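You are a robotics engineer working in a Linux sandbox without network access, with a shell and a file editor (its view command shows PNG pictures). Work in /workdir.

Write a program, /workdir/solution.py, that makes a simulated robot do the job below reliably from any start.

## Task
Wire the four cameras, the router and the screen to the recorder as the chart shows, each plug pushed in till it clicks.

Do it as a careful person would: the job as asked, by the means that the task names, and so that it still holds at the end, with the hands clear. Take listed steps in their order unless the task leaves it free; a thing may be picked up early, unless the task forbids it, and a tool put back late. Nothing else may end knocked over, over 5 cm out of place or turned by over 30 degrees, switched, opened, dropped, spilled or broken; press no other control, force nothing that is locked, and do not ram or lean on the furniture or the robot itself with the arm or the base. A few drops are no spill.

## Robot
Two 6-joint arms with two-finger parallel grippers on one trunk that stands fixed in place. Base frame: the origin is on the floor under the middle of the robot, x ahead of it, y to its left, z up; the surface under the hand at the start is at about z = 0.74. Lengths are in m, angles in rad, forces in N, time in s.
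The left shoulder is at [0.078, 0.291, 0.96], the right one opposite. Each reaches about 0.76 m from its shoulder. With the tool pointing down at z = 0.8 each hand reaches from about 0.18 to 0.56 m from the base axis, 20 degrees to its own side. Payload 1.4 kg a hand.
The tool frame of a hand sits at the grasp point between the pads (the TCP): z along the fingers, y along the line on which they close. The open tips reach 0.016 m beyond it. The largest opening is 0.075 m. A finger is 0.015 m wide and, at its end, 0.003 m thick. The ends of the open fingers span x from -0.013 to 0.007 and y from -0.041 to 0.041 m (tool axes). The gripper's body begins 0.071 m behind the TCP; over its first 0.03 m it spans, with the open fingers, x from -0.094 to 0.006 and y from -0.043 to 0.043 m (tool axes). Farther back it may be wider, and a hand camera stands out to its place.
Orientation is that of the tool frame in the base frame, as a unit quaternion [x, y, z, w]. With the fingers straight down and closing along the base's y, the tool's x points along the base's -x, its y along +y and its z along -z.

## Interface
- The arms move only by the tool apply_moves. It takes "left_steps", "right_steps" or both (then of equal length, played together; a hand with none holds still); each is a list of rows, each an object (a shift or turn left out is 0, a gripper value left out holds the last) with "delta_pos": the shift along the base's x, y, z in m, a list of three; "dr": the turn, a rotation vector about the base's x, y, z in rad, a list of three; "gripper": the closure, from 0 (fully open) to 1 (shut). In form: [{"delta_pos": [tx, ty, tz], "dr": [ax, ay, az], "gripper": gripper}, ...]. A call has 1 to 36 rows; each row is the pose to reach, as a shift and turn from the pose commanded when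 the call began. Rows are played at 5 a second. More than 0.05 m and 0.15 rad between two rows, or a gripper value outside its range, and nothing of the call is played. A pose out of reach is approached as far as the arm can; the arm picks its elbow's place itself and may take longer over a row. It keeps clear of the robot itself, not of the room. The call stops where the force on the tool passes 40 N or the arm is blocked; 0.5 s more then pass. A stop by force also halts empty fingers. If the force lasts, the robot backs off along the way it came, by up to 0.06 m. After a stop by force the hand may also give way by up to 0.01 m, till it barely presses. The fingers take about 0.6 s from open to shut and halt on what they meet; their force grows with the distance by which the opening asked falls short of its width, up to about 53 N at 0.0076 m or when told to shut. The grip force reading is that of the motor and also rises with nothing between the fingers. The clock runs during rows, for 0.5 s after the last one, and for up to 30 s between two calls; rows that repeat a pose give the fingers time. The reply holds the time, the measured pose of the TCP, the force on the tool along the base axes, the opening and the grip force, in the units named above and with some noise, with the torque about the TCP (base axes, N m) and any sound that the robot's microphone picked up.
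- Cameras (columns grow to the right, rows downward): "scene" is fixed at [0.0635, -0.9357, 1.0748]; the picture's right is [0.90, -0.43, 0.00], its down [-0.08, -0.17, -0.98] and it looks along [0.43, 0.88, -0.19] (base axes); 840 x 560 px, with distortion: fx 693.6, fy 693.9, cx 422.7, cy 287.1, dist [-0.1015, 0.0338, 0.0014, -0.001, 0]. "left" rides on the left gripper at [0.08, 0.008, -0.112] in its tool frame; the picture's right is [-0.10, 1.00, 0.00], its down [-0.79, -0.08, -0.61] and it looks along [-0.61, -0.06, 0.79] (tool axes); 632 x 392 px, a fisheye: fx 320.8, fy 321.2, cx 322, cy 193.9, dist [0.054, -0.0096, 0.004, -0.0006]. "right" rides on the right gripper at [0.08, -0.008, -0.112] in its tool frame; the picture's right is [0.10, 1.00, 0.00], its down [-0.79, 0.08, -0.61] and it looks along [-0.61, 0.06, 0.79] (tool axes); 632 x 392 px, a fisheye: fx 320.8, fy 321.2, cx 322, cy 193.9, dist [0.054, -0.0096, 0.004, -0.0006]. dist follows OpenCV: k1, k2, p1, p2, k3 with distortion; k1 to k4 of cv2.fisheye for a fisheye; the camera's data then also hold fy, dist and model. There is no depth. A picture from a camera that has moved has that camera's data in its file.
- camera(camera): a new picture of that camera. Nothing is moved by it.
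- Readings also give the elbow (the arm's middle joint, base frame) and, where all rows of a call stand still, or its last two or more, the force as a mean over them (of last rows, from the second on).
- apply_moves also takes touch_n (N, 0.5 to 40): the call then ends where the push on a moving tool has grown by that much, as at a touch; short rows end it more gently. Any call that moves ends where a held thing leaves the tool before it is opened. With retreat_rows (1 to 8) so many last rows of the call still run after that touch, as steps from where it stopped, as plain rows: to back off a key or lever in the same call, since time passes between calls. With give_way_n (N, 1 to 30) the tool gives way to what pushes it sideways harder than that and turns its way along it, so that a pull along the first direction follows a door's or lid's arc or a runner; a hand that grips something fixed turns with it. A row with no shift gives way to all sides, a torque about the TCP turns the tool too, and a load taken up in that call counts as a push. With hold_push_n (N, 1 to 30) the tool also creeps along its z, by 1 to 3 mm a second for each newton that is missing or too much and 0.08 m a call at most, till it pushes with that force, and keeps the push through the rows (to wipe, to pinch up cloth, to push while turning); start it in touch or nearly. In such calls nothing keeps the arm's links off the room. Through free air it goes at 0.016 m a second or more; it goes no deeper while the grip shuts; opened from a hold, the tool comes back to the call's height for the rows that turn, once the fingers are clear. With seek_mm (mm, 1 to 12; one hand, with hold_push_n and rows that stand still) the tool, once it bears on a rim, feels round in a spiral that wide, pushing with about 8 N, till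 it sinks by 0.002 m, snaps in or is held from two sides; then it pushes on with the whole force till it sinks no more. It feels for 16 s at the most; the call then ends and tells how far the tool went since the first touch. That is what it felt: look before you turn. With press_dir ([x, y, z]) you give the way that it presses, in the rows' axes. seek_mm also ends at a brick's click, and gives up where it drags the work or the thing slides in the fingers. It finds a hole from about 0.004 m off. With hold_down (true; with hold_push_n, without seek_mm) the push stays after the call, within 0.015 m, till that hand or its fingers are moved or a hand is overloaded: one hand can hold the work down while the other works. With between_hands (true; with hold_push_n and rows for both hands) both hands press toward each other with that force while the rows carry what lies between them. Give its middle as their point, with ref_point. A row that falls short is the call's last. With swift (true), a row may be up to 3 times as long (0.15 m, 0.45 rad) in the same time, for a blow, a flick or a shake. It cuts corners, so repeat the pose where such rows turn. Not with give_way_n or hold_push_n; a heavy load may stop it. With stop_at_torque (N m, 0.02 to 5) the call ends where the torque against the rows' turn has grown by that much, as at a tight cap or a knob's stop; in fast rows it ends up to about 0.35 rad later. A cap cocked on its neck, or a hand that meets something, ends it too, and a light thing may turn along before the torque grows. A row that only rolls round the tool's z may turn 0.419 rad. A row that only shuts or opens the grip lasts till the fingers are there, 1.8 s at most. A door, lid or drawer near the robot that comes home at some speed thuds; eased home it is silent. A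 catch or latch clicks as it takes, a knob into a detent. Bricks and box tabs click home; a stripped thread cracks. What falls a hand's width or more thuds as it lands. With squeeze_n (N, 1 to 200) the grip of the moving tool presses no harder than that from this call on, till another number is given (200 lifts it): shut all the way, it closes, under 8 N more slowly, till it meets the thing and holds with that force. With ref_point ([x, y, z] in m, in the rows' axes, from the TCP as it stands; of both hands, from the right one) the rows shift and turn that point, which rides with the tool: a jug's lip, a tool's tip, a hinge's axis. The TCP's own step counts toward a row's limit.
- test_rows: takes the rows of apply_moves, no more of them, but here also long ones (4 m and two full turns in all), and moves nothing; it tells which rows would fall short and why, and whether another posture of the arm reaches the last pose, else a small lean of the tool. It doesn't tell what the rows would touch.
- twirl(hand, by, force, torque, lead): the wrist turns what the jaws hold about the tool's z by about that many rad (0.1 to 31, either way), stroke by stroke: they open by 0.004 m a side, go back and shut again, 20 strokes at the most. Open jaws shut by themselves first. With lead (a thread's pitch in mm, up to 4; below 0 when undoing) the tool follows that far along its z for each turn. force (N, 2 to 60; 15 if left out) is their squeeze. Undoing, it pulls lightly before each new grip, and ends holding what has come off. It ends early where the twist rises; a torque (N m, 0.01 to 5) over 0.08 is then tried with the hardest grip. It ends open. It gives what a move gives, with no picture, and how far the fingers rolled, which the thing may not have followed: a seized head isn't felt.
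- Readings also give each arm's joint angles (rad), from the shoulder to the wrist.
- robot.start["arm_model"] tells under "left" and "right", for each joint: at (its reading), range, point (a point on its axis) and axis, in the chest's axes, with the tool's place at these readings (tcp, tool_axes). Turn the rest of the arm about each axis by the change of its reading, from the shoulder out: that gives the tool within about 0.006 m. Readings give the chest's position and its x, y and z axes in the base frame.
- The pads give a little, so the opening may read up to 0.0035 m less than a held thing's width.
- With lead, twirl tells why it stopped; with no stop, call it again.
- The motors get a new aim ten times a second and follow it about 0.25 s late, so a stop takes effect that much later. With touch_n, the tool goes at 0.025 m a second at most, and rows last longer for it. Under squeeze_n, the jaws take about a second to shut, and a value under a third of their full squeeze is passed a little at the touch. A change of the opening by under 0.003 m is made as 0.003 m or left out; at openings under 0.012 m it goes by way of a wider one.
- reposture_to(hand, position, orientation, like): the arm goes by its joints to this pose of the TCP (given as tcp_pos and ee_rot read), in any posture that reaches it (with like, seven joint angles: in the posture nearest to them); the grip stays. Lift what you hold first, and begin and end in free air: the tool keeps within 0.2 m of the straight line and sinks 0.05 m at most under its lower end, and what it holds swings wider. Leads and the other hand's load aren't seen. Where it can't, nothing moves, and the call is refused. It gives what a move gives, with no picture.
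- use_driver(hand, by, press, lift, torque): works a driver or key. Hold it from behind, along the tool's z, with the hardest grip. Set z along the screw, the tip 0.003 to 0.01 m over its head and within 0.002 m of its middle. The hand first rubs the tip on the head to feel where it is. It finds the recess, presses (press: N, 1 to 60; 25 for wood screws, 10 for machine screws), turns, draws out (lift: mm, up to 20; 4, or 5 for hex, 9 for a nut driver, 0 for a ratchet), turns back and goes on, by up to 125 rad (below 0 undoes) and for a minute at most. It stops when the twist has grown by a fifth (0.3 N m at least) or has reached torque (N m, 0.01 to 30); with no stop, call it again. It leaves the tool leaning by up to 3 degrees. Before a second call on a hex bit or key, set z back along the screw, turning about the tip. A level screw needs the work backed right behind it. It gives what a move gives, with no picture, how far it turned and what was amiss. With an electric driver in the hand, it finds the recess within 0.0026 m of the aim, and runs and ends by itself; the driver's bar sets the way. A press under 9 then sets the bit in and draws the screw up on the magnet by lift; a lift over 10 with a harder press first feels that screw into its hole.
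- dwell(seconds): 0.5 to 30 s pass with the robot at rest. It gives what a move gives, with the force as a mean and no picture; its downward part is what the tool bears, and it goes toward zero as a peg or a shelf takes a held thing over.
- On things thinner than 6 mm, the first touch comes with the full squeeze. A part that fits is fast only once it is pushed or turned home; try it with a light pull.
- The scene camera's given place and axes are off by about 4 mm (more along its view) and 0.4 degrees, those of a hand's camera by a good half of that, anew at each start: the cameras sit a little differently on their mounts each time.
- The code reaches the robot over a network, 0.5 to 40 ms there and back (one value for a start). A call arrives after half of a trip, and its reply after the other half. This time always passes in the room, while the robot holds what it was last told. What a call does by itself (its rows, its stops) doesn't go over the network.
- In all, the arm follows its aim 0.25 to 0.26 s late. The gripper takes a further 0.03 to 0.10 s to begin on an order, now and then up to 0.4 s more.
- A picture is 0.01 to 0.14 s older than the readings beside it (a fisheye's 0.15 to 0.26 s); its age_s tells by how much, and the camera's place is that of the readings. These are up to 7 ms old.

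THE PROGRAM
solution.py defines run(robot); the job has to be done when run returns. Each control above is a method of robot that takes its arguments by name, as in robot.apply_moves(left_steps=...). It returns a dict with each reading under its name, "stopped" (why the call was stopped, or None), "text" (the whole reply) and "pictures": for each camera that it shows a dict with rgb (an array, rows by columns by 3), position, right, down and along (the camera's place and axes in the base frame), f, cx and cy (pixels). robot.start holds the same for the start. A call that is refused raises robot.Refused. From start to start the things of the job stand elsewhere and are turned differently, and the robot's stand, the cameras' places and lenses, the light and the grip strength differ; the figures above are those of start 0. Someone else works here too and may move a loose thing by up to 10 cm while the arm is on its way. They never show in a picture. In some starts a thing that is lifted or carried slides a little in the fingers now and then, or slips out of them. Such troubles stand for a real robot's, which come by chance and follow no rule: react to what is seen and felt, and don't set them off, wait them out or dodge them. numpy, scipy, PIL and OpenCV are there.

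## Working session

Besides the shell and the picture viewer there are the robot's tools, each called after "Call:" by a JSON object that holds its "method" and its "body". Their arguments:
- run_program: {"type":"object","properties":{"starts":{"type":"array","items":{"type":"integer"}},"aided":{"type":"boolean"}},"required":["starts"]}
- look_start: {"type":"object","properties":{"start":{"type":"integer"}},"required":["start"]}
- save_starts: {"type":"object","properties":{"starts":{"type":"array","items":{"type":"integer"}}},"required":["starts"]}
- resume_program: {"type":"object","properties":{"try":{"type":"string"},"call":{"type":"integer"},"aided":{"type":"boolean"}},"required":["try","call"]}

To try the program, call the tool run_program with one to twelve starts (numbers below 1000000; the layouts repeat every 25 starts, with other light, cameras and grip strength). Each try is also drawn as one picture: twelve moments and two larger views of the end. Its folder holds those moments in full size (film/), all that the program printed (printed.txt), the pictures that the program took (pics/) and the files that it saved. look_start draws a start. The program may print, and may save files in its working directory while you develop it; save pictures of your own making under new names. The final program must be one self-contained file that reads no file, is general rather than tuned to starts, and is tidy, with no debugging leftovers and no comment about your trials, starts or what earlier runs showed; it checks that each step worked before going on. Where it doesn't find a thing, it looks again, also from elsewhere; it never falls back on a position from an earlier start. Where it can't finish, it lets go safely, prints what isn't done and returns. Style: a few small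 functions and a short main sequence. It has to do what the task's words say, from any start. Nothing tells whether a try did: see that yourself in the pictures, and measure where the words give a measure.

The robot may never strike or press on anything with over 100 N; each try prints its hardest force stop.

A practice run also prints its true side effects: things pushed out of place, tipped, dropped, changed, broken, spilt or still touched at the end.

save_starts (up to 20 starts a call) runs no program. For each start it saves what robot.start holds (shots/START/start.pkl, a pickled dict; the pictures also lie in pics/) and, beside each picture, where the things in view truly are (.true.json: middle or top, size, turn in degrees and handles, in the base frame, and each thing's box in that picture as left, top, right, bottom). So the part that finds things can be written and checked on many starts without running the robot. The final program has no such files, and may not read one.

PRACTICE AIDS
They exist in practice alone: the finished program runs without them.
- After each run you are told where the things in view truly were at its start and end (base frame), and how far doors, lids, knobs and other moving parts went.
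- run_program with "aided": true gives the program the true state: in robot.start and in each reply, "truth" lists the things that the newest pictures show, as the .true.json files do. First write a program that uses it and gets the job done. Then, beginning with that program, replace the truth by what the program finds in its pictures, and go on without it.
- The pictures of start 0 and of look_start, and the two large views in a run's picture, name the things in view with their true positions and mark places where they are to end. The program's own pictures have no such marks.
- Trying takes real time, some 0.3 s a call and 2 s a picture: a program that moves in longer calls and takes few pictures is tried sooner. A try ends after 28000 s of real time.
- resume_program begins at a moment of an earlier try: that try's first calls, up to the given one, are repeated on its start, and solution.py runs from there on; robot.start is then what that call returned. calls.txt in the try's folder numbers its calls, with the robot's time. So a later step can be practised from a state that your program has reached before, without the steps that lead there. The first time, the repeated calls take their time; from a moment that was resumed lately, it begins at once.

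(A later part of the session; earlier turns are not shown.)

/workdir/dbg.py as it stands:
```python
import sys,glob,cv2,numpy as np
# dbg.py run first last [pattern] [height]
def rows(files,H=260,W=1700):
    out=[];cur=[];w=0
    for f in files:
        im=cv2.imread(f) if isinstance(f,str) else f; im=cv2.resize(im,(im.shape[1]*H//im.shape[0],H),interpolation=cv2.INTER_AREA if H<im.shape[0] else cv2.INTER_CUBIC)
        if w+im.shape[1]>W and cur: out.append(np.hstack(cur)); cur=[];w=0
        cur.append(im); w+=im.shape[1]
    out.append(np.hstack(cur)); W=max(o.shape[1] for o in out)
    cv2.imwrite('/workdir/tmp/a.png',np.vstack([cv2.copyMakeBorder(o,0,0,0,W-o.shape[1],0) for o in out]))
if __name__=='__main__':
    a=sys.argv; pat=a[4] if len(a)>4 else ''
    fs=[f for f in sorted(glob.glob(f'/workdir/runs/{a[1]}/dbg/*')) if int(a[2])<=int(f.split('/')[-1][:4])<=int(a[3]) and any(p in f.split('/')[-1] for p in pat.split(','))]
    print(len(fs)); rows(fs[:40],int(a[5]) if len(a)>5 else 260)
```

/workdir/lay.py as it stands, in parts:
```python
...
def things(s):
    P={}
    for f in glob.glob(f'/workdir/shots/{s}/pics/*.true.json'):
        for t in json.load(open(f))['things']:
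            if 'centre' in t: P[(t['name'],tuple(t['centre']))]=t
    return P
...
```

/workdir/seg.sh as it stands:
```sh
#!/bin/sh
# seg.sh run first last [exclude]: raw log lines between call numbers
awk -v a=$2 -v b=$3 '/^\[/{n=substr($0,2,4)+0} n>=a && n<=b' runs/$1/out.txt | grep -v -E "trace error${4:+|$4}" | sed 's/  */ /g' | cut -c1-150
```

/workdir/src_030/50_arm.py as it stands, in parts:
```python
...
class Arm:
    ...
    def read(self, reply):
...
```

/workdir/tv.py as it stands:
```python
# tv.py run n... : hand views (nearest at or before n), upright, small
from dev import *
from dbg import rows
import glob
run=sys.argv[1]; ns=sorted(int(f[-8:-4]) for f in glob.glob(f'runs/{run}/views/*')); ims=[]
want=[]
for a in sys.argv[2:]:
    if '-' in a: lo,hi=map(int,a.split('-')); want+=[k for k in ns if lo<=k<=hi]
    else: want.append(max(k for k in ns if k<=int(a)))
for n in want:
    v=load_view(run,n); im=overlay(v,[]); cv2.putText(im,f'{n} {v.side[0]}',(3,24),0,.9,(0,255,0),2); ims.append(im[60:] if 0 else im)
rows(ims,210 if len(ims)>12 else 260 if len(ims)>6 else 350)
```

View /workdir/tmp/a.png

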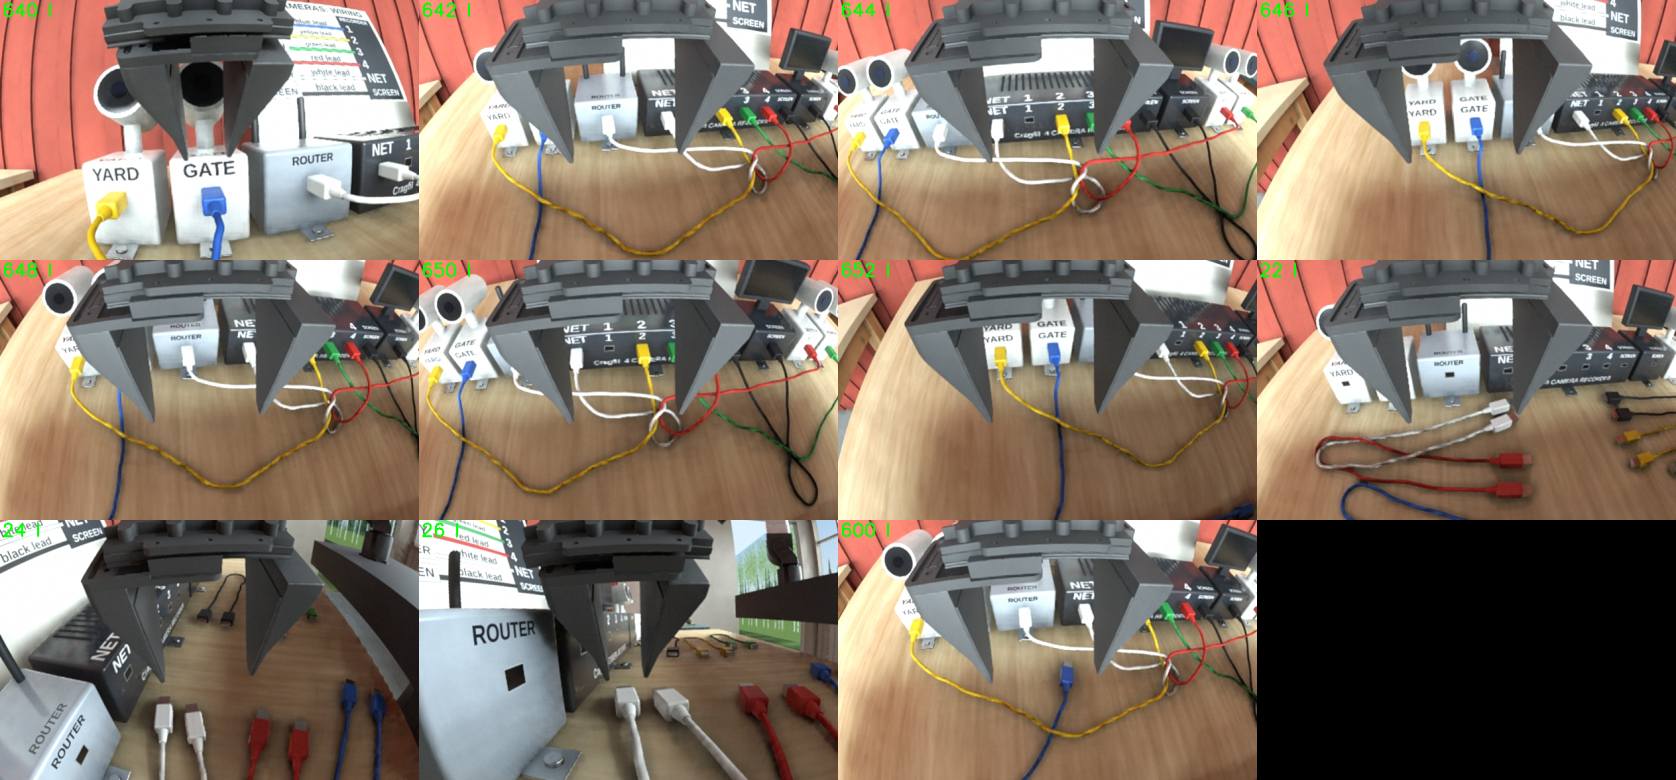

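```bash
cd /workdir && cat t35.py; cat src/30_model.py
```

```text
# top-down map of the table from all views in a range of calls
from dev import *
from dbg import rows
import glob
def top(run,lo,hi,label=''):
    ns=[k for k in sorted(int(f[-8:-4]) for f in glob.glob(f'runs/{run}/views/*')) if lo<=k<=hi]
    x,y=np.meshgrid(np.arange(.02,-.36,-.0015),np.arange(.5,-.5,-.0015),indexing='ij'); P=np.dstack([x,y,x*0+.004]); im=np.zeros(P.shape,np.uint8); best=np.full(x.shape,0.)
    for n in ns:
        v=load_view(run,n)
        if v.pose.p[2]<.1: continue
        px=v.pixels(P); d=np.linalg.norm(P-v.pose.p,axis=2); w=v.pose.p[2]/d**3*(sample(v.clear,px)>.9); m=w>best; im[m]=sample(v.rgb,px)[m][:,::-1]; best=np.maximum(best,w)
    cv2.putText(im,f'{run[9:]} {lo} {label}',(3,22),0,.8,(0,255,0),2); return im
if __name__=='__main__':
    import re
    ims=[]
    for d in sorted(glob.glob(f'runs/{sys.argv[1]}_*')):
        L=open(d+'/out.txt').read().split('\n'); k=[i for i,l in enumerate(L) if '===== %s '%sys.argv[2] in l]
        if not k: continue
        lo=int(L[k[0]][1:5]); hi=[int(l[1:5]) for l in L[k[0]:] if '] grasp' in l][1]
        ims.append(top(d[5:],lo,hi))
    rows(ims,212)
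# ---------------------------------------------------------------- where an arm truly is

JOINTS = [0, 1, 3, 4, 5, 6]  # the readings that belong to moving joints


class ArmModel:
    """Kinematics of one arm and a running estimate of how the true arm departs from its readings."""

    OFFSET, BENCH, MOUNT, SAG, PLAY = slice(0, 6), slice(6, 12), slice(12, 18), 18, slice(19, 25)
    PLAY_SPREAD = np.array([.003, .002, .003, .004, .004, .004])
    WAIST = Pose((.08, 0, .65))  # where the stand bends under a push
    STAND_EDGE = .151, .854      # x and z of the stand's upper front edge
    # Balls round the hand (middle in the tool frame, radius) that the robot keeps off itself.
    BALLS = np.array([(.086, 0, -.124, .028), (0, .016, 0, .026), (0, -.016, 0, .026),
                      (-.013, .021, -.056, .04), (-.013, -.021, -.056, .04), (-.07, 0, -.08, .06)])

    def __init__(self, start, side):
        model, picture = start["arm_model"][side], start["pictures"][side]
        chest = np.array(start["chest position"])
        self.rest = np.array(model["at"])[JOINTS]
        self.limits = np.array(model["range"])[JOINTS].T
        self.points = np.array(model["point"])[JOINTS] + chest
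        self.axes = unit(np.array(model["axis"])[JOINTS])
        self.rest_tool = Pose(chest + model["tcp"], turn(turn_vector(np.array(model["tool_axes"]).T)))
        camera = np.array([picture[axis] for axis in ("right", "down", "along")]).T
        self.q = np.array(start[side + "_joint angles"])[JOINTS]
        self.given_mount = self.read_tool(self.q).inverse() * Pose(picture["position"], turn(turn_vector(camera)))
        self.sway = Pose()
        self.state = np.zeros(25)
        self.state[self.OFFSET] = 0, .004, .012, 0, 0, 0
        self.state[self.BENCH] = .5, -.05, .74, 0, 0, 0
        self.state[self.SAG] = .04
        spread = np.r_[.008, .008, .012, .06, .03, .06, .1, .15, .006, .003, .003, .04,
                       [.0015] * 3, [.003] * 3, .02, self.PLAY_SPREAD]
        self.doubt = np.diag(spread ** 2)

    def links(self, q):
        """How each link has moved from rest at these joint angles."""
        moved, result = Pose(), []
        for point, axis, angle in zip(self.points, self.axes, q - self.rest):
            R = turn(axis * angle)
            moved = moved * Pose(point - R @ point, R)
            result.append(moved)
        return result

    def read_tool(self, q):
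        """The tool in the base frame, as the robot itself reckons it."""
        return self.links(q)[-1] * self.rest_tool

    def bench(self, state=None):
        return self.sway.nudged((self.state if state is None else state)[self.BENCH])

    def mount(self, state=None):
        return self.given_mount.nudged((self.state if state is None else state)[self.MOUNT])

    def true_angles(self, q, state):
        angles = q + state[self.OFFSET] + state[self.PLAY]
        angles[1] += state[self.SAG] * (.26 * np.sin(q[1]) + .25 * np.sin(q[1] + q[2]) - .35)
        return angles

    def tool(self, q, state=None):
        """The true tool in the bench frame."""
        state = self.state if state is None else state
        return self.bench(state).inverse() * self.read_tool(self.true_angles(q, state))

    def camera(self, state=None):
        return self.tool(self.q, state) * self.mount(state)

    def solve(self, tool, q=None):
        """Joint readings that put the true tool at this pose, or None."""
        goal = self.bench() * tool
        if q is None:
            out = goal.p - self.points[0]
            bearing = np.arctan2(out[1], out[0])
            q = np.array([bearing, .7, 1.5, .5, 1.57, wrap(bearing - tool_yaw(goal))])
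            q[[0, 5]] *= self.axes[0, 2]
        for _ in range(25):
            links = self.links(self.true_angles(q, self.state))
            now = links[-1] * self.rest_tool
            miss = np.r_[goal.p - now.p, cv2.Rodrigues(goal.R @ now.R.T)[0].ravel()]
            if abs(miss).max() < 3e-5:
                return q
            axes = np.array([link.R @ axis for link, axis in zip(links, self.axes)])
            arms = now.p - np.array([link(point) for link, point in zip(links, self.points)])
            J = np.vstack([np.cross(axes, arms).T, axes.T])
            step = np.linalg.solve(J.T @ J + 1e-6 * np.eye(6), J.T @ miss)
            q = q + step * min(1, .4 / abs(step).max())
        return None

    def body_gap(self, q):
        """How far the hand is from the stand and from its own upper arm, both as read and in truth."""
        links = self.links(q)
        tools = links[-1] * self.rest_tool, self.read_tool(self.true_angles(q, self.state))
        balls = np.array([tool(self.BALLS[:, :3]) for tool in tools])
        upper_arm = links[1](np.linspace(*self.points[1:3], 14))
        to_arm = np.linalg.norm(balls[:, :, None] - upper_arm, axis=3).min(axis=2) - .048
        to_stand = np.linalg.norm(np.maximum(balls[..., ::2] - self.STAND_EDGE, 0), axis=2)
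        return (np.minimum(to_arm, to_stand) - self.BALLS[:, 3]).min()

    def leeway(self, q):
        """How far (rad) these angles are from a joint limit, a straight elbow and the robot's body."""
        if q is None:
            return -1.
        return min((q - self.limits[0]).min(), (self.limits[1] - q).min(), q[2] - .45, 10 * self.body_gap(q))

    def moved_to(self, q, lean):
        """Take new readings and the stand's backward lean; what was known of a joint's play fades as it turns."""
        self.sway = self.WAIST * Pose(R=turn([0, lean, 0])) * self.WAIST.inverse()
        keep = np.ones(25)
        keep[self.PLAY] = .97 * np.exp(-abs(q - self.q) / .1)
        self.q, self.state = q, self.state * keep
        self.doubt = self.doubt * np.outer(keep, keep)
        self.doubt[self.PLAY, self.PLAY] += np.diag(self.PLAY_SPREAD ** 2 * (1 - keep[self.PLAY] ** 2))

    def learn(self, view, first=None):
        """Place the view by the marks in it and improve the estimate; first holds rough matches, if any."""
        expected = self.camera()
        _, H = slopes(lambda state: expected.step_to(self.camera(state)), self.state)
        spread = H @ self.doubt @ H.T
        prior, step = np.linalg.inv(spread), np.zeros(6)
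        stages = [(None, None, 2.)] * (first is not None) + [((10, 10), .5, .5), ((2, 2), .25, .15)]
        for reach, grain, noise in stages:
            places, pixels = match_marks(view, reach, grain) if reach else first
            if len(places) < 2:
                view.pose = expected
                return
            step, left = robust_fit(lambda s: (view.pixels(places, expected.nudged(s)) - pixels).ravel() / noise,
                                    step, prior, 6 if reach else 12)
            view.pose = expected.nudged(step)
        marks = places[np.linalg.norm(view.pixels(places) - pixels, axis=1) < .7]
        if len(marks) < 2 or (len(marks) < 6 and step @ prior @ step > 40):
            view.pose = expected
            return
        gain = self.doubt @ H.T @ prior
        self.doubt = self.doubt - gain @ (spread - left) @ gain.T
        for _ in range(3):
            self.state = self.state + gain @ (step - expected.step_to(self.camera()))
        view.mount, view.marks = self.mount(), marks

    def find_bench(self, view):
        """Search the whole view for the row of devices; tell whether it was found."""
        saved = self.state.copy(), self.doubt.copy()
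        trials = []
        for distance in np.arange(.40, .63, .03):
            self.state[self.BENCH.start] = distance
            view.pose = self.camera()
            trials.append((match_marks(view, (220, 50), 1), distance))
        first, self.state[self.BENCH.start] = max(trials, key=lambda trial: len(trial[0][0]))
        self.learn(view, first)
        if len(view.marks) < 8:
            self.state, self.doubt = saved
        return len(view.marks) >= 8
```

```bash
cd /workdir && python3 tv.py 030_start118 22 100 180 226 260 330 400 450 500 558 560 600 626 628 760 806 812 850 900 940 && ./seg.sh 030_start118 555 630 "spot|slip|push" | cut -c1-170
```

```text
[ 555 839.1] PLUGGED 4
[ 555 839.1] ===== 9 ('red', 'JETTY') {} resume at 554
[ 561 847.5] grasp l at [-27. -86.] -50 q0.91 IND -116 t0.25 l0 w0 o22 leeway 0.54 room 0.009 hazard 10.5
[ 563 852.0] setback no hand can get at the plug
red lead to JETTY: no hand can get at the plug
[ 569 870.6] grasp l at [-27. -86.] -49 q0.87 IND -116 t0.25 l0 w0 o22 leeway 0.54 room 0.010 hazard 10.1
[ 571 875.0] setback no hand can get at the plug
red lead to JETTY: no hand can get at the plug
[ 577 892.6] grasp l at [-27. -86.] -48 q0.87 IND -115 t0.25 l0 w0 o22 leeway 0.54 room 0.009 hazard 9.7
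[ 579 897.3] setback no hand can get at the plug
red lead to JETTY: no hand can get at the plug
[ 585 915.4] grasp l at [-27. -86.] -50 q0.86 IND -117 t0.25 l0 w0 o22 leeway 0.55 room 0.009 hazard 9.8
[ 587 920.2] setback no hand can get at the plug
red lead to JETTY: no hand can get at the plug
[ 593 938.9] grasp l at [-27. -85.] -49 q0.75 IND -105 t0.25 l0 w0 o22 leeway 0.46 room 0.008 hazard 9.9
[ 595 943.5] setback no hand can get at the plug
red lead to JETTY: no hand can get at the plug
[ 599 960.6] grasp l at [-25. -88.] -47 q0.73 IND -92 t0.25 l0.25 w0 o22 leeway 0.67 room 0.014 hazard 11.2
[ 601 965.3] grasp l at [-29. -85.] -49 q0.76 IND -74 t0.45 l0 w0 o22 leeway 0.72 room 0.009 hazard 0.6
[ 605 978.2] shut 0.0 41.1 pad [-59.9 0.5 10.3] tilt 0.45 tipz 10.3
[ 605 978.2] setback the fingers did not close on the lead alone
red lead to JETTY: the fingers did not close on the lead alone
[ 607 981.5] let go -0.1 [-77. -29.3 50.3]
[ 610 989.5] grasp r at [-25. -88.] -50 q0.89 IND -109 t0.25 l0 w0 o22 leeway 0.45 room 0.015 hazard 11.8
[ 612 996.5] grasp r at [-26. -88.] -50 q0.75 IND -122 t0.25 l0 w0 o22 leeway 0.52 room 0.018 hazard 11.0
[ 615 1007.8] shut 0.0035 53.2 pad [-122.8 4.5 -1.2] tilt 0.25 tipz -0.6
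[ 616 1010.2] off [-47. 18. 3. -2. 88. 2.] [5.4, -4.5, -4.1] tcp [-109.4 20.1 48.6]
[ 616 1010.2] way down [-201.4 -225.6 20.1] -17 room 9
[ 619 1016.0] off [ 54. 27. -37. -89. -128. 30.] [9.1, 10.0, -5.3] tcp [-108.9 -121.4 92.2]
 [#620 t=1017.7] {'stopped': 'stopped in row 6 (right hand): the force on the tool passed its limit at 40 N (the readings are from after the stop); th
[ 620 1017.7] off [ 134. 67. -56. -276. -306. 89.] [-1.2, 3.4, -3.5] tcp [-106.8 -124.1 97. ]
[ 620 1017.7] setback the hand is caught
red lead to JETTY: the hand is caught
[ 621 1019.7] off [-6. -8. 2. 50. 28. -6.] [-0.8, 1.9, 1.3] tcp [-115.1 -133. 38.1]
[ 623 1022.8] let go 3.7 [-115.2 -135.1 70.1]
[ 623 1022.8] ===== 10 ('blue', 'GATE') {} resume at 623
 [#624 t=1024.4] {'stopped': 'stopped in row 6 (right hand): the force on the tool passed its limit at 49 N (the readings are from after the stop); th
[ 624 1024.4] off [ 559. 404. 86. -823. -264. 473.] [-0.8, -0.2, 0.4] tcp [ -94.9 -161.2 122.7]
[ 625 1027.4] off [ 4. -2. 41. -12. 73. 0.] [0.8, 0.4, -1.7] tcp [-273.5 -389.9 222.5]
[ 629 1033.0] grasp l at [-169. 159.] -36 q0.70 IND -38 t0.25 l0 w0 o22 leeway 0.87 room 0.078 hazard 9.0
```

View /workdir/tmp/a.png

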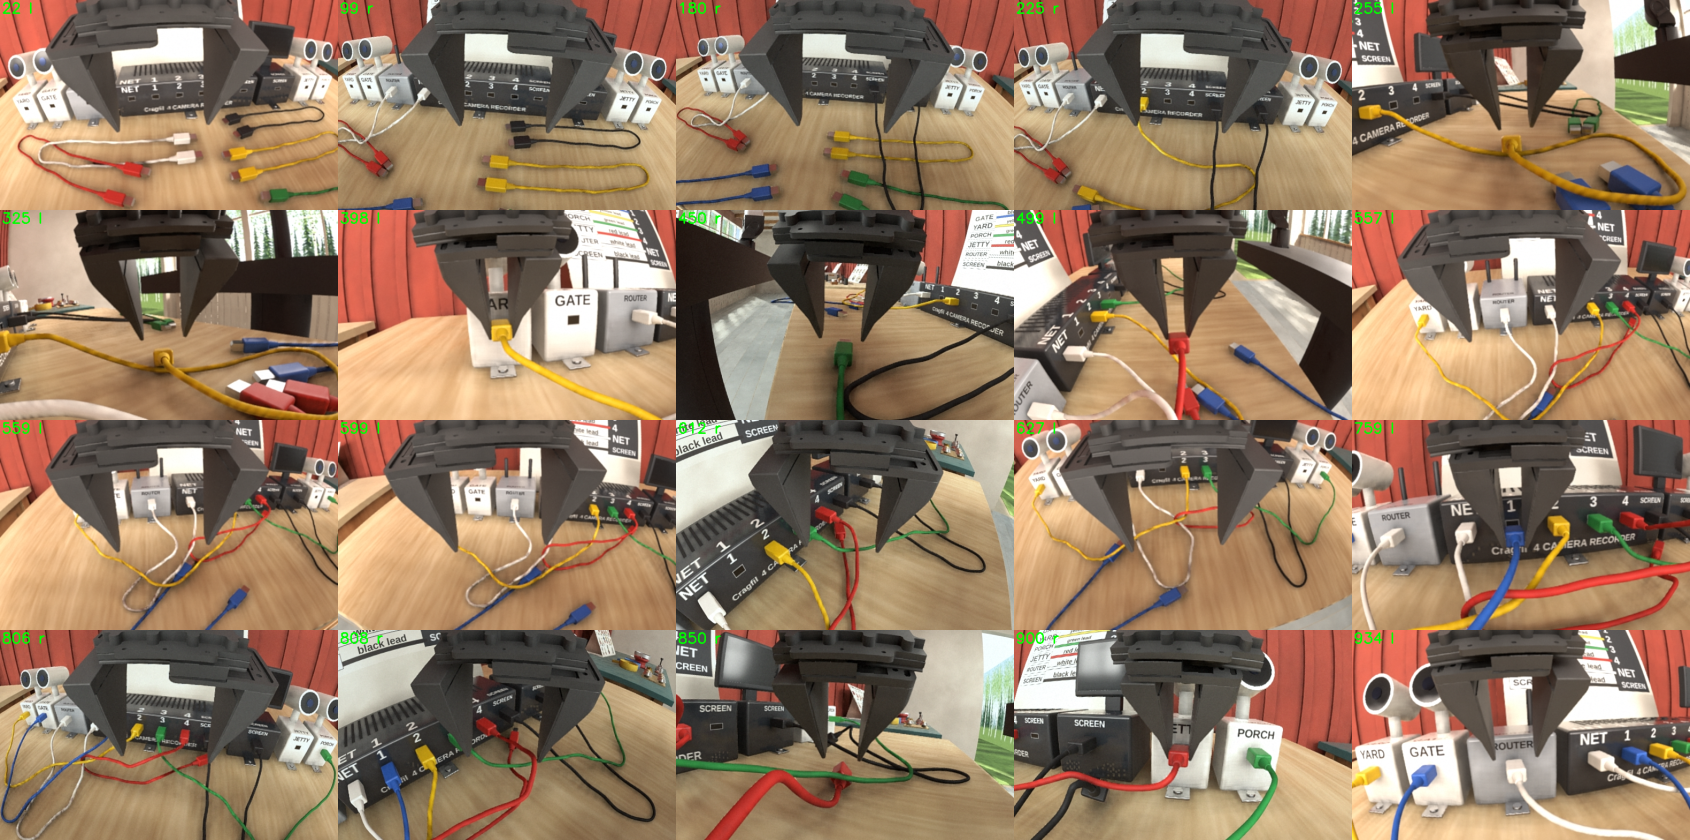

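```bash
cd /workdir && ./seg.sh 030_start115 290 660 "slip|push|\[\]$|travel failed" | cut -c1-150; python3 tv.py 030_start115 100 180 296 300 336 344 360 380 420 440 470 500 520 550 560 600 640 650
```

```text
[ 292 437.3] measure 0.80 [0.1 1.2 1.1] [ 0.1 -1.8 0.1] pad [-2.3 -1.8 0.1] tilt 0.73
[ 294 441.4] anew 15.1 [ 0.1 0.4 -0.1]
[ 297 449.8] REGRIP True
[ 304 458.5] measure 0.71 [-0. 1.4 0.6] [-0.1 -1.3 -0.1] pad [ 0. -1.4 -0.5] tilt 0.74
[ 314 473.7] felt -7.2
[ 321 484.7] enter True (0, 0.001) [ 4.4 -1.3 1.3] [-8.5, 1.6, 3.5]
 [#329 t=490.5] {'heard': 'snap'}
[ 330 492.0] press True [13.9 0.3 -1.1]
[ 332 495.1] let go 15.0 [ -7.8 -387. 91.7]
[ 333 495.1] PLUGGED PORCH
[ 333 495.1] ===== 7 ('green', '3') {} resume at 332
[ 365 534.2] cord end green [-353.5 -166.8 6.5] 104
[ 365 534.2] grasp r at [-354. -167.] 104 q0.00 IND -50 t0.25 l0.55 w0 o22 leeway 0.14 room 0.157 hazard 16.3
[ 367 541.0] setback no hand can get at the plug
green lead to 3: no hand can get at the plug
[ 399 581.2] cord end green [-344.2 -245. 6.5] -90
[ 399 581.2] grasp l at [-344. -245.] -90 q0.00 IND -38 t0.68 l-0.25 w0 o22 leeway 0.18 room 0.223 hazard 14.8
[ 402 591.1] grasp l at [-344. -245.] -90 q0.00 IND -61 t0.58 l0 w0 o22 leeway 0.12 room 0.245 hazard 17.6
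[ 403 593.4] off [ 2. -0. -46. 49. -4. -1.] [0.3, 0.7, 1.3] tcp [-337.4 -179.8 52.8]
[ 403 593.4] setback the way to the plug is barred
green lead to 3: the way to the plug is barred
[ 443 654.6] cord end green [-341.2 -320.9 6.5] 144
[ 443 654.6] grasp r at [-341. -321.] 144 q0.00 IND -96 t-0.00 rev l0 w0 o22 leeway 0.27 room 0.114 hazard 13.3
[ 446 663.7] grasp r at [-341. -321.] 144 q0.00 IND -38 t0.30 rev l0 w0 o22 leeway 0.31 room 0.133 hazard 13.3
[ 450 672.2] shut 0.0029 59.5 pad [-37.8 -2.2 0.2] tilt 0.29 tipz 1.3
[ 451 674.6] way down [-191.8 -245. 20. ] -128 room 75
[ 459 687.6] way down [-203.8 -257.5 20. ] -128 room 80
[ 464 697.3] let go 2.8 [-201.8 -258.6 57.2]
[ 464 697.3] laid [-172.6 -229.2 45.4] ypr[41.3 -0.2 -0.4]
[ 501 746.3] cord end green [-301. -268.6 6.5] -60
[ 501 746.3] grasp r at [-301. -269.] -60 q0.00 IND -50 t0.00 l-0.25 w0 o22 leeway 0.24 room 0.175 hazard 0.0
[ 504 754.2] grasp r at [-301. -269.] -60 q0.00 IND -38 t-0.30 l0 w0 o22 leeway 0.28 room 0.165 hazard 0.2
[ 508 762.4] shut 0.0026 59.4 pad [-38.9 -3.1 0.7] tilt -0.29 tipz 1.6
[ 509 763.9] move failed right [-353.9 -203.3 56.5] ypr[ 133.1 -17.2 -180. ]
[ 509 763.9] way down [-230.4 -218. 20. ] -34 room 41
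[ 513 769.7] way down [-230.4 -218. 20. ] -34 room 41
[ 518 778.9] let go 2.6 [-230.9 -217.1 54. ]
[ 518 778.9] laid [-205.3 -241.7 41.8] ypr[-47.5 0.1 0. ]
[ 555 826.4] cord end green [-356.1 -182.8 6.5] 126
[ 555 826.4] grasp r at [-356. -183.] 126 q0.00 IND -160 t-0.25 rev l0 w0 o22 leeway 0.35 room 0.101 hazard 13.3
[ 558 835.1] grasp r at [-356. -183.] 126 q0.00 IND -93 t0.30 rev l0 w0 o22 leeway 0.50 room 0.113 hazard 13.3
[ 562 843.8] shut 0.0 41.0 pad [-93. -20.3 2.7] tilt 0.26 tipz 4.1
[ 562 843.8] setback the fingers did not close on the lead alone
green lead to 3: the fingers did not close on the lead alone
[ 564 846.8] let go 0.0 [-279.3 -248.4 56. ]
[ 603 906.8] cord end green [-353.5 10.7 6.5] 98
[ 603 906.8] grasp l at [-353. 11.] 98 q0.00 IND -74 t-0.25 rev l0.25 w0 o22 leeway 0.18 room 0.220 hazard 17.6
[ 606 913.3] setback no hand can get at the plug
green lead to 3: no hand can get at the plug
[ 646 980.3] cord end green [-349.7 22.8 6.5] 97
[ 646 980.3] grasp l at [-350. 23.] 97 q0.00 IND -110 t-0.25 rev l0.25 w0 o22 leeway 0.22 room 0.216 hazard 17.6
[ 649 987.8] grasp l at [-350. 23.] 97 q0.00 IND -38 t-0.25 rev l0.25 w0 o22 leeway 0.19 room 0.216 hazard 17.6
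[ 653 996.2] shut 0.0 45.2 pad [-38.7 0.1 2.5] tilt -0.25 tipz 1.0
[ 653 996.2] setback the fingers did not close on the lead alone
green lead to 3: the fingers did not close on the lead alone
[ 655 999.3] let go 0.0 [-339.1 -15.4 55. ]
[ 655 999.3] ===== 8 ('red', '4') {} resume at 655
[ 659 1005.7] spot red marks 4 ['[-134.4 145.4 6.5] -104 q0.71']
```

View /workdir/tmp/a.png

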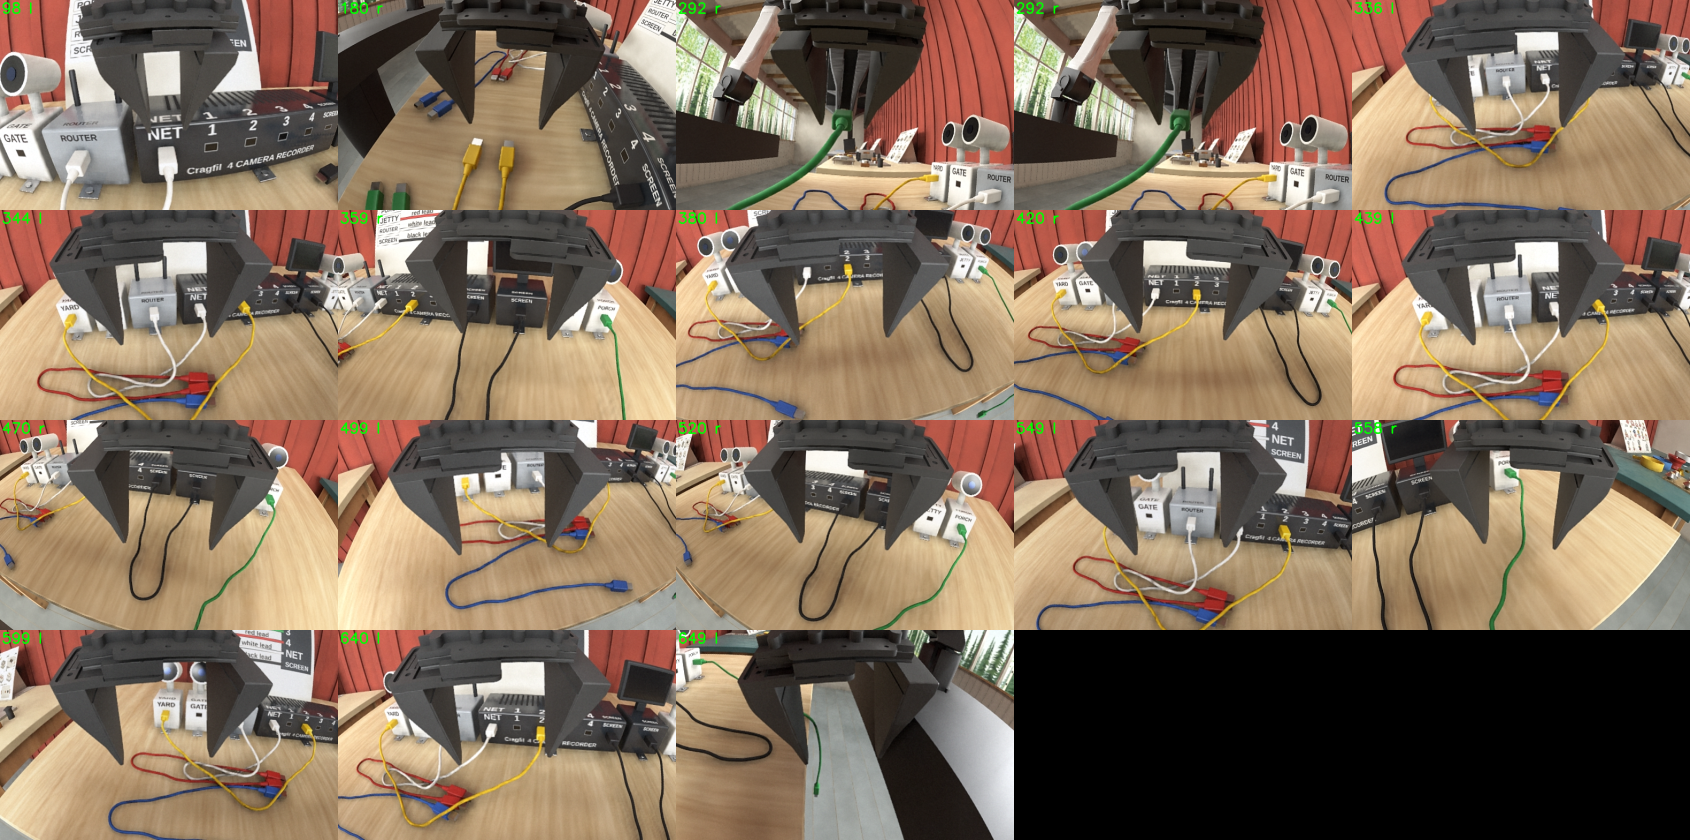

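```bash
cd /workdir && cat > t40.py <<'EOF'
# where the second plug of each lead lay after the first was plugged
import glob,re,collections,sys
res=collections.defaultdict(list)
for d in sorted(glob.glob('runs/0[12-9]*')):
    try: L=open(d+'/out.txt').read().split('\n')
    except: continue
    first={}; cur=None; seen=set(); pos0={}
    for l in L:
        m=re.search(r"===== \d+ \('(\w+)', '(\w+)'\)",l)
        if m: cur=m.groups(); continue
        m=re.search(r'PLUGGED (\w+)',l)
        if m and cur: first.setdefault(cur[0],m.group(1))
        m=re.search(r'grasp . at \[\s*(-?\d+)\.\s+(-?\d+)\.\] (-?\d+) q([\d.]+)',l) or re.search(r'cord end \w+ \[\s*(-?\d+)\.\d*\s+(-?\d+)\.\d*\s+[\d.]+\] (-?\d+)()',l)
        if m and cur and cur not in seen:
            seen.add(cur)
            if cur[0] in first and first[cur[0]]!=cur[1]: res[cur[0],first[cur[0]]].append(f"{d[6:8]}/{int(re.search(r'start(\d+)',d).group(1))%25}:{pos0.get(cur[0])}>({m.group(1)},{m.group(2)},{m.group(3)}){'?' if m.group(4) in ('','0.00') else ''}")
            else: pos0[cur[0]]=f'({m.group(1)},{m.group(2)})'
for k,v in sorted(res.items()):
    if k[0] in sys.argv[1:]: print(k,len(v)); print('  '+' '.join(v[-45:]))
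EOF
python3 t40.py green blue
```

```text
('blue', 'GATE') 42
  16/0:(-261,111)>(-91,-27,-51) 16/10:(-168,170)>(-179,120,-62) 16/12:(-198,47)>(-267,161,-156) 16/16:(-298,38)>(-90,-82,-67) 16/20:(-258,73)>(-289,77,-90) 16/3:(-111,82)>(-142,76,-39) 16/5:(-235,61)>(-279,72,-90) 16/8:(-226,20)>(-234,94,-76) 18/1:(-198,124)>(-238,118,-81) 18/2:(-221,60)>(-256,85,-87) 18/4:(-218,108)>(-243,133,-103) 18/6:(-216,104)>(-256,98,-82) 18/7:(-182,146)>(-221,154,-83) 18/10:(-193,152)>(-230,163,-87) 18/11:(-192,138)>(-231,142,-95) 18/12:(-201,142)>(-230,160,-119) 18/16:(-212,30)>(-226,88,-74) 18/20:(-249,63)>(-288,59,-88) 18/22:(-226,134)>(-264,133,-93) 18/24:(-236,81)>(-258,131,-94) 27/2:(-222,59)>(-255,84,-90) 27/10:(-193,152)>(-233,154,-90) 27/11:(-192,138)>(-232,133,-86) 27/14:(-206,64)>(-244,71,-82) 27/15:(-235,23)>(-258,80,-95) 27/16:(-195,61)>(-228,68,-74) 27/17:(-210,80)>(-235,66,-105) 27/18:(-221,63)>(-256,46,-79) 27/20:(-249,64)>(-289,60,-89) 27/22:(-225,134)>(-264,136,-92) 27/24:(-236,81)>(-258,135,-92) 30/1:(-198,124)>(-240,99,-75) 30/2:(-197,116)>(-222,120,-82) 30/8:(-206,21)>(-228,80,-79) 30/10:(-115,59)>(-154,54,-60) 30/13:(-250,-188)>(-289,151,123) 30/15:(-210,118)>(-283,146,-106) 30/16:(-236,46)>(-251,71,-81) 30/18:(-169,159)>(-267,108,-65) 30/20:(-252,61)>(-289,59,-87) 30/22:(-186,116)>(-268,132,-82) 30/24:(-78,33)>(-277,327,166)?
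('green', 'PORCH') 46
  16/1:(-127,29)>(-165,1,106) 16/12:(-222,-121)>(-266,-100,85) 16/16:(-144,-59)>(-171,-40,60) 16/20:(-216,4)>(-238,-1,84) 16/3:(-213,-117)>(-252,-117,84) 16/4:(-193,-157)>(-215,28,107) 16/5:(-237,-132)>(-259,-163,86) 16/8:(-212,-103)>(-242,-88,77) 18/1:(-171,-32)>(-200,-106,107) 18/2:(-206,-66)>(-247,-65,90) 18/4:(-217,-54)>(-273,-34,101) 18/6:(-237,-45)>(-276,-47,94) 18/7:(-226,-102)>(-257,-140,87) 18/10:(-199,-39)>(-233,-73,83) 18/11:(-237,34)>(-257,-28,114) 18/12:(-221,-122)>(-260,-112,83) 18/16:(-144,-50)>(-185,-100,69) 18/20:(-204,-5)>(-234,-46,88) 18/22:(-212,-18)>(-274,-56,113) 18/24:(-196,-124)>(-236,-119,85) 27/2:(-206,-66)>(-246,-74,89) 27/10:(-199,-39)>(-233,-74,85) 27/11:(-236,34)>(-246,-68,104) 27/13:(-212,-95)>(-232,-135,110) 27/14:(-245,-54)>(-281,-43,92) 27/15:(-225,-137)>(-260,-143,104) 27/16:(-144,-49)>(-186,-61,75) 27/17:(-204,-93)>(-244,-94,87) 27/18:(-211,-85)>(-249,-76,82) 27/20:(-204,-5)>(-236,-29,93) 27/22:(-212,-18)>(-271,-61,110) 27/24:(-196,-124)>(-236,-119,85) 28/2:(-208,-63)>(-242,-88,84) 30/1:(-167,-34)>(-220,-43,91) 30/2:(-208,-63)>(-239,-88,84) 30/8:(-211,-102)>(-236,-76,84) 30/10:(-199,-39)>(-235,-48,66) 30/11:(-239,36)>(-253,-34,111) 30/13:(-191,109)>(-214,61,159) 30/15:(-183,184)>(-353,-166,104)? 30/16:(-162,-50)>(-186,-55,76) 30/18:(-229,-76)>(-257,-83,74) 30/20:(-204,-5)>(-248,-18,76) 30/22:(-145,55)>(-175,0,85) 30/24:(-196,-124)>(-256,-121,87)
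```

```bash
cd /workdir && cat lay.py | head -40; ls shots | wc -l; ls shots/3 shots/3/pics; python3 -c "
import json,glob
f=sorted(glob.glob('shots/3/pics/*scene*.true.json'))[0]
print(json.dumps(json.load(open(f)))[:1800])"
```

```text
import json,glob
def things(s):
    P={}
    for f in glob.glob(f'/workdir/shots/{s}/pics/*.true.json'):
        for t in json.load(open(f))['things']:
            if 'centre' in t: P[(t['name'],tuple(t['centre']))]=t
    return P
if __name__=='__main__':
  for s in range(25):
    P=things(s); g=lambda c:sorted((round(p[0]*1000),round(p[1]*1000)) for n,p in P if c+' plug' in n)
    print(s,'rec',[p[:2] for n,p in P if 'recorder' in n][:1],'b',g('blue')[:1],'g',g('green')[:1],'r',g('red')[:1],'y',g('yellow')[:1],'w',g('white')[-1:])
25
shots/3:
pics
start.pkl

shots/3/pics:
000_left.json
000_left.png
000_left.true.json
000_right.json
000_right.png
000_right.true.json
000_scene.json
000_scene.png
000_scene.true.json
{"time_s": 0.0, "things": [{"name": "blue lead", "centre": [0.34, 0.044, 0.743], "corners": [[0.33, -0.083, 0.746], [0.383, 0.149, 0.742], [0.352, 0.156, 0.742], [0.291, -0.073, 0.746]], "top_z": 0.746, "box": [323, 241, 349, 305]}, {"name": "blue plug", "centre": [0.285, -0.097, 0.746], "size": [0.016, 0.013, 0.053], "yaw": 166.0, "tilt": 90, "foot_top_z": [0.74, 0.753], "box": [318, 305, 328, 328]}, {"name": "blue plug", "centre": [0.324, -0.106, 0.746], "size": [0.016, 0.013, 0.053], "yaw": 166.0, "tilt": 90, "foot_top_z": [0.74, 0.753], "box": [341, 304, 352, 326]}, {"name": "yellow lead", "centre": [0.404, -0.393, 0.743], "corners": [[0.392, -0.501, 0.742], [0.423, -0.501, 0.742], [0.424, -0.268, 0.746], [0.384, -0.268, 0.746]], "top_z": 0.746, "box": [408, 364, 495, 498]}, {"name": "yellow plug", "centre": [0.384, -0.244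, 0.746], "size": [0.016, 0.013, 0.053], "yaw": 0.0, "tilt": 90, "foot_top_z": [0.74, 0.753], "box": [396, 348, 411, 373]}, {"name": "yellow plug", "centre": [0.424, -0.244, 0.746], "size": [0.016, 0.013, 0.053], "yaw": 0.0, "tilt": 90, "foot_top_z": [0.74, 0.753], "box": [419, 342, 435, 367]}, {"name": "green lead", "centre": [0.305, -0.455, 0.743], "corners": [[0.315, -0.563, 0.742], [0.334, -0.332, 0.746], [0.294, -0.329, 0.746], [0.283, -0.564, 0.742]], "top_z": 0.746, "box": [361, 409, 434, 568]}, {"name": "green plug", "centre": [0.296, -0.305, 0.746], "size": [0.016, 0.013, 0.053], "yaw": -4.0, "tilt": 90, "foot_top_z": [0.74, 0.753], "box": [352, 388, 367, 417]}, {"name": "green plug", "centre": [0.336, -0.308, 0.746], "size": [0.016, 0.013, 0.053], "yaw": -4.0, "tilt": 90, "foot_top_z": [0.74, 0.753], "box": [379, 383, 393, 411]}, {"name": "red lead", "centre": [0.408, 0.02, 0.744], "corners": [[0.411, -0.107, 0.746], [0.438, 0.127, 0.745]
```

```bash
cd /workdir && cat > t41.py <<'EOF'
from lay import *
import numpy as np
for s in range(25):
    P=things(s)
    rec=[(p,t) for (n,p),t in P.items() if 'recorder' in n][0]
    # bench origin
    c=rec[0]; 
    fx={.52:.45}.get(0,0)
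    out=[]
    for col in 'white red blue black yellow green'.split():
        q=sorted(((p[0]-c[0]+.06,p[1]-c[1]) for n,p in P if col+' plug' in n),reverse=True)
        out.append(col[:3]+' '+' '.join('(%4.0f,%4.0f)'%(a*1000,b*1000) for a,b in q[:2]).ljust(23))
    print('%2d'%s,'%.3f %6.3f'%c[:2],'|'.join(o for o in out if not o.startswith('bla')))
print(rec[1])
EOF
python3 t41.py; python3 t40.py red yellow
```

```text
('red', '4') 48
  16/12:(-126,24)>(-270,-34,-126) 16/16:(-144,141)>(-169,-10,-10) 16/2:(-148,82)>(-12,-19,-70) 16/20:(-150,67)>(-132,-119,-57) 16/24:(-128,143)>(-201,131,-105) 16/3:(-129,47)>(-101,-128,-74) 16/4:(-125,53)>(-43,76,-28) 16/5:(-32,144)>(-131,-14,-23) 16/8:(-122,124)>(-191,89,-75) 18/1:(-134,52)>(-89,40,64) 18/2:(-131,91)>(-246,-145,-135) 18/4:(-125,53)>(-196,-81,-63) 18/6:(-170,23)>(-114,-12,11) 18/7:(-160,45)>(-239,-127,-94) 18/10:(-117,155)>(-174,124,-42) 18/11:(-144,56)>(-212,16,-73) 18/12:(-126,25)>(-264,-71,-109) 18/16:(-139,145)>(-249,-97,-101) 18/20:(-130,73)>(-263,77,-118) 18/22:(-162,141)>(-48,-12,17) 18/24:(-126,137)>(-156,142,-52) 27/2:(-103,82)>(-47,9,2) 27/10:(-119,154)>(-249,31,-85) 27/11:(-144,35)>(-188,27,-56) 27/13:(-132,30)>(-177,-64,-66) 27/14:(-126,85)>(-112,-92,-40) 27/15:(-173,152)>(-27,-43,-10) 27/16:(-139,145)>(-315,-13,-118) 27/17:(-72,63)>(-23,99,-76) 27/18:(-178,172)>(-213,144,-37) 27/20:(-165,90)>(-30,95,-49) 27/22:(-126,154)>(-124,-57,-25) 27/24:(-123,146)>(-171,137,-71) 30/1:(-135,52)>(-190,-121,-83) 30/2:(-144,87)>(-162,-118,-76) 30/8:(-123,125)>(-215,47,-135)? 30/10:(-122,156)>(-216,65,-107) 30/11:(-142,32)>(-235,18,-98) 30/13:(-91,51)>(-176,7,-68) 30/15:(-134,145)>(-170,130,-62) 30/16:(-164,141)>(-203,156,47) 30/18:(-142,137)>(-27,-86,-50) 30/20:(-150,73)>(-118,-117,-43) 30/22:(-126,154)>(-178,-109,-73) 30/24:(-131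,143)>(-140,-97,-98)
('yellow', '2') 60
  18/6:(-126,-54)>(-170,89,71) 18/7:(-124,-32)>(-168,82,71) 18/10:(-125,-54)>(-182,90,75) 18/11:(-125,-54)>(-173,112,65) 18/12:(-125,-67)>(-248,58,96) 18/16:(-27,-135)>(-27,16,-150) 18/20:(-115,-64)>(-120,-15,9) 18/22:(-127,-101)>(-157,-88,107) 18/24:(-126,-54)>(-180,87,75) 27/2:(-127,-137)>(-171,26,49) 27/10:(-125,-54)>(-165,92,66) 27/11:(-131,-88)>(-237,135,101) 27/13:(-146,-131)>(-50,-15,-6) 27/14:(-125,-55)>(-186,36,61) 27/15:(-94,-118)>(-112,-20,132) 27/16:(-27,-136)>(-97,-14,61) 27/17:(-125,-86)>(-31,52,39) 27/18:(-124,-54)>(-206,16,83) 27/20:(-134,-96)>(-213,18,94) 27/22:(-131,-81)>(-121,-61,90) 27/24:(-126,-54)>(-192,79,79) 28/1:(-157,-151)>(-240,79,134) 28/2:(-127,-132)>(-90,77,46) 28/8:(-121,-145)>(-121,81,66) 28/10:(-125,-54)>(-181,75,84) 28/11:(-119,-56)>(-174,-11,76) 28/13:(-134,-54)>(-153,3,19) 28/15:(-93,-58)>(-174,63,110) 28/16:(-27,-136)>(-113,-171,-84) 28/18:(-125,-54)>(-200,25,89) 28/20:(-124,-57)>(-119,76,53) 28/22:(-133,-117)>(-229,-48,92) 28/24:(-126,-54)>(-168,75,79) 30/1:(-171,-145)>(-216,70,89) 30/2:(-127,-137)>(-94,75,47) 30/8:(-119,-145)>(-169,74,80) 30/10:(-125,-54)>(-190,56,89) 30/11:(-126,-64)>(-161,65,77) 30/13:(-131,-61)>(-159,0,40) 30/15:(-125,-54)>(-170,67,41) 30/16:(-27,-135)>(-55,-21,31) 30/18:(-125,-54)>(-193,66,84) 30/20:(-130,-54)>(-70,86,68) 30/22:(-134,-117)>(-229,-49,91) 30/24:(-125,-54)>(-194,60,89)Traceback (most recent call last):
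  File "/workdir/t41.py", line 5, in <module>
    rec=[(p,t) for (n,p),t in P.items() if 'recorder' in n][0]
        ~~~~~~~~~~~~~~~~~~~~~~~~~~~~~~~~~~~~~~~~~~~~~~~~~~~^^^
IndexError: list index out of range
```

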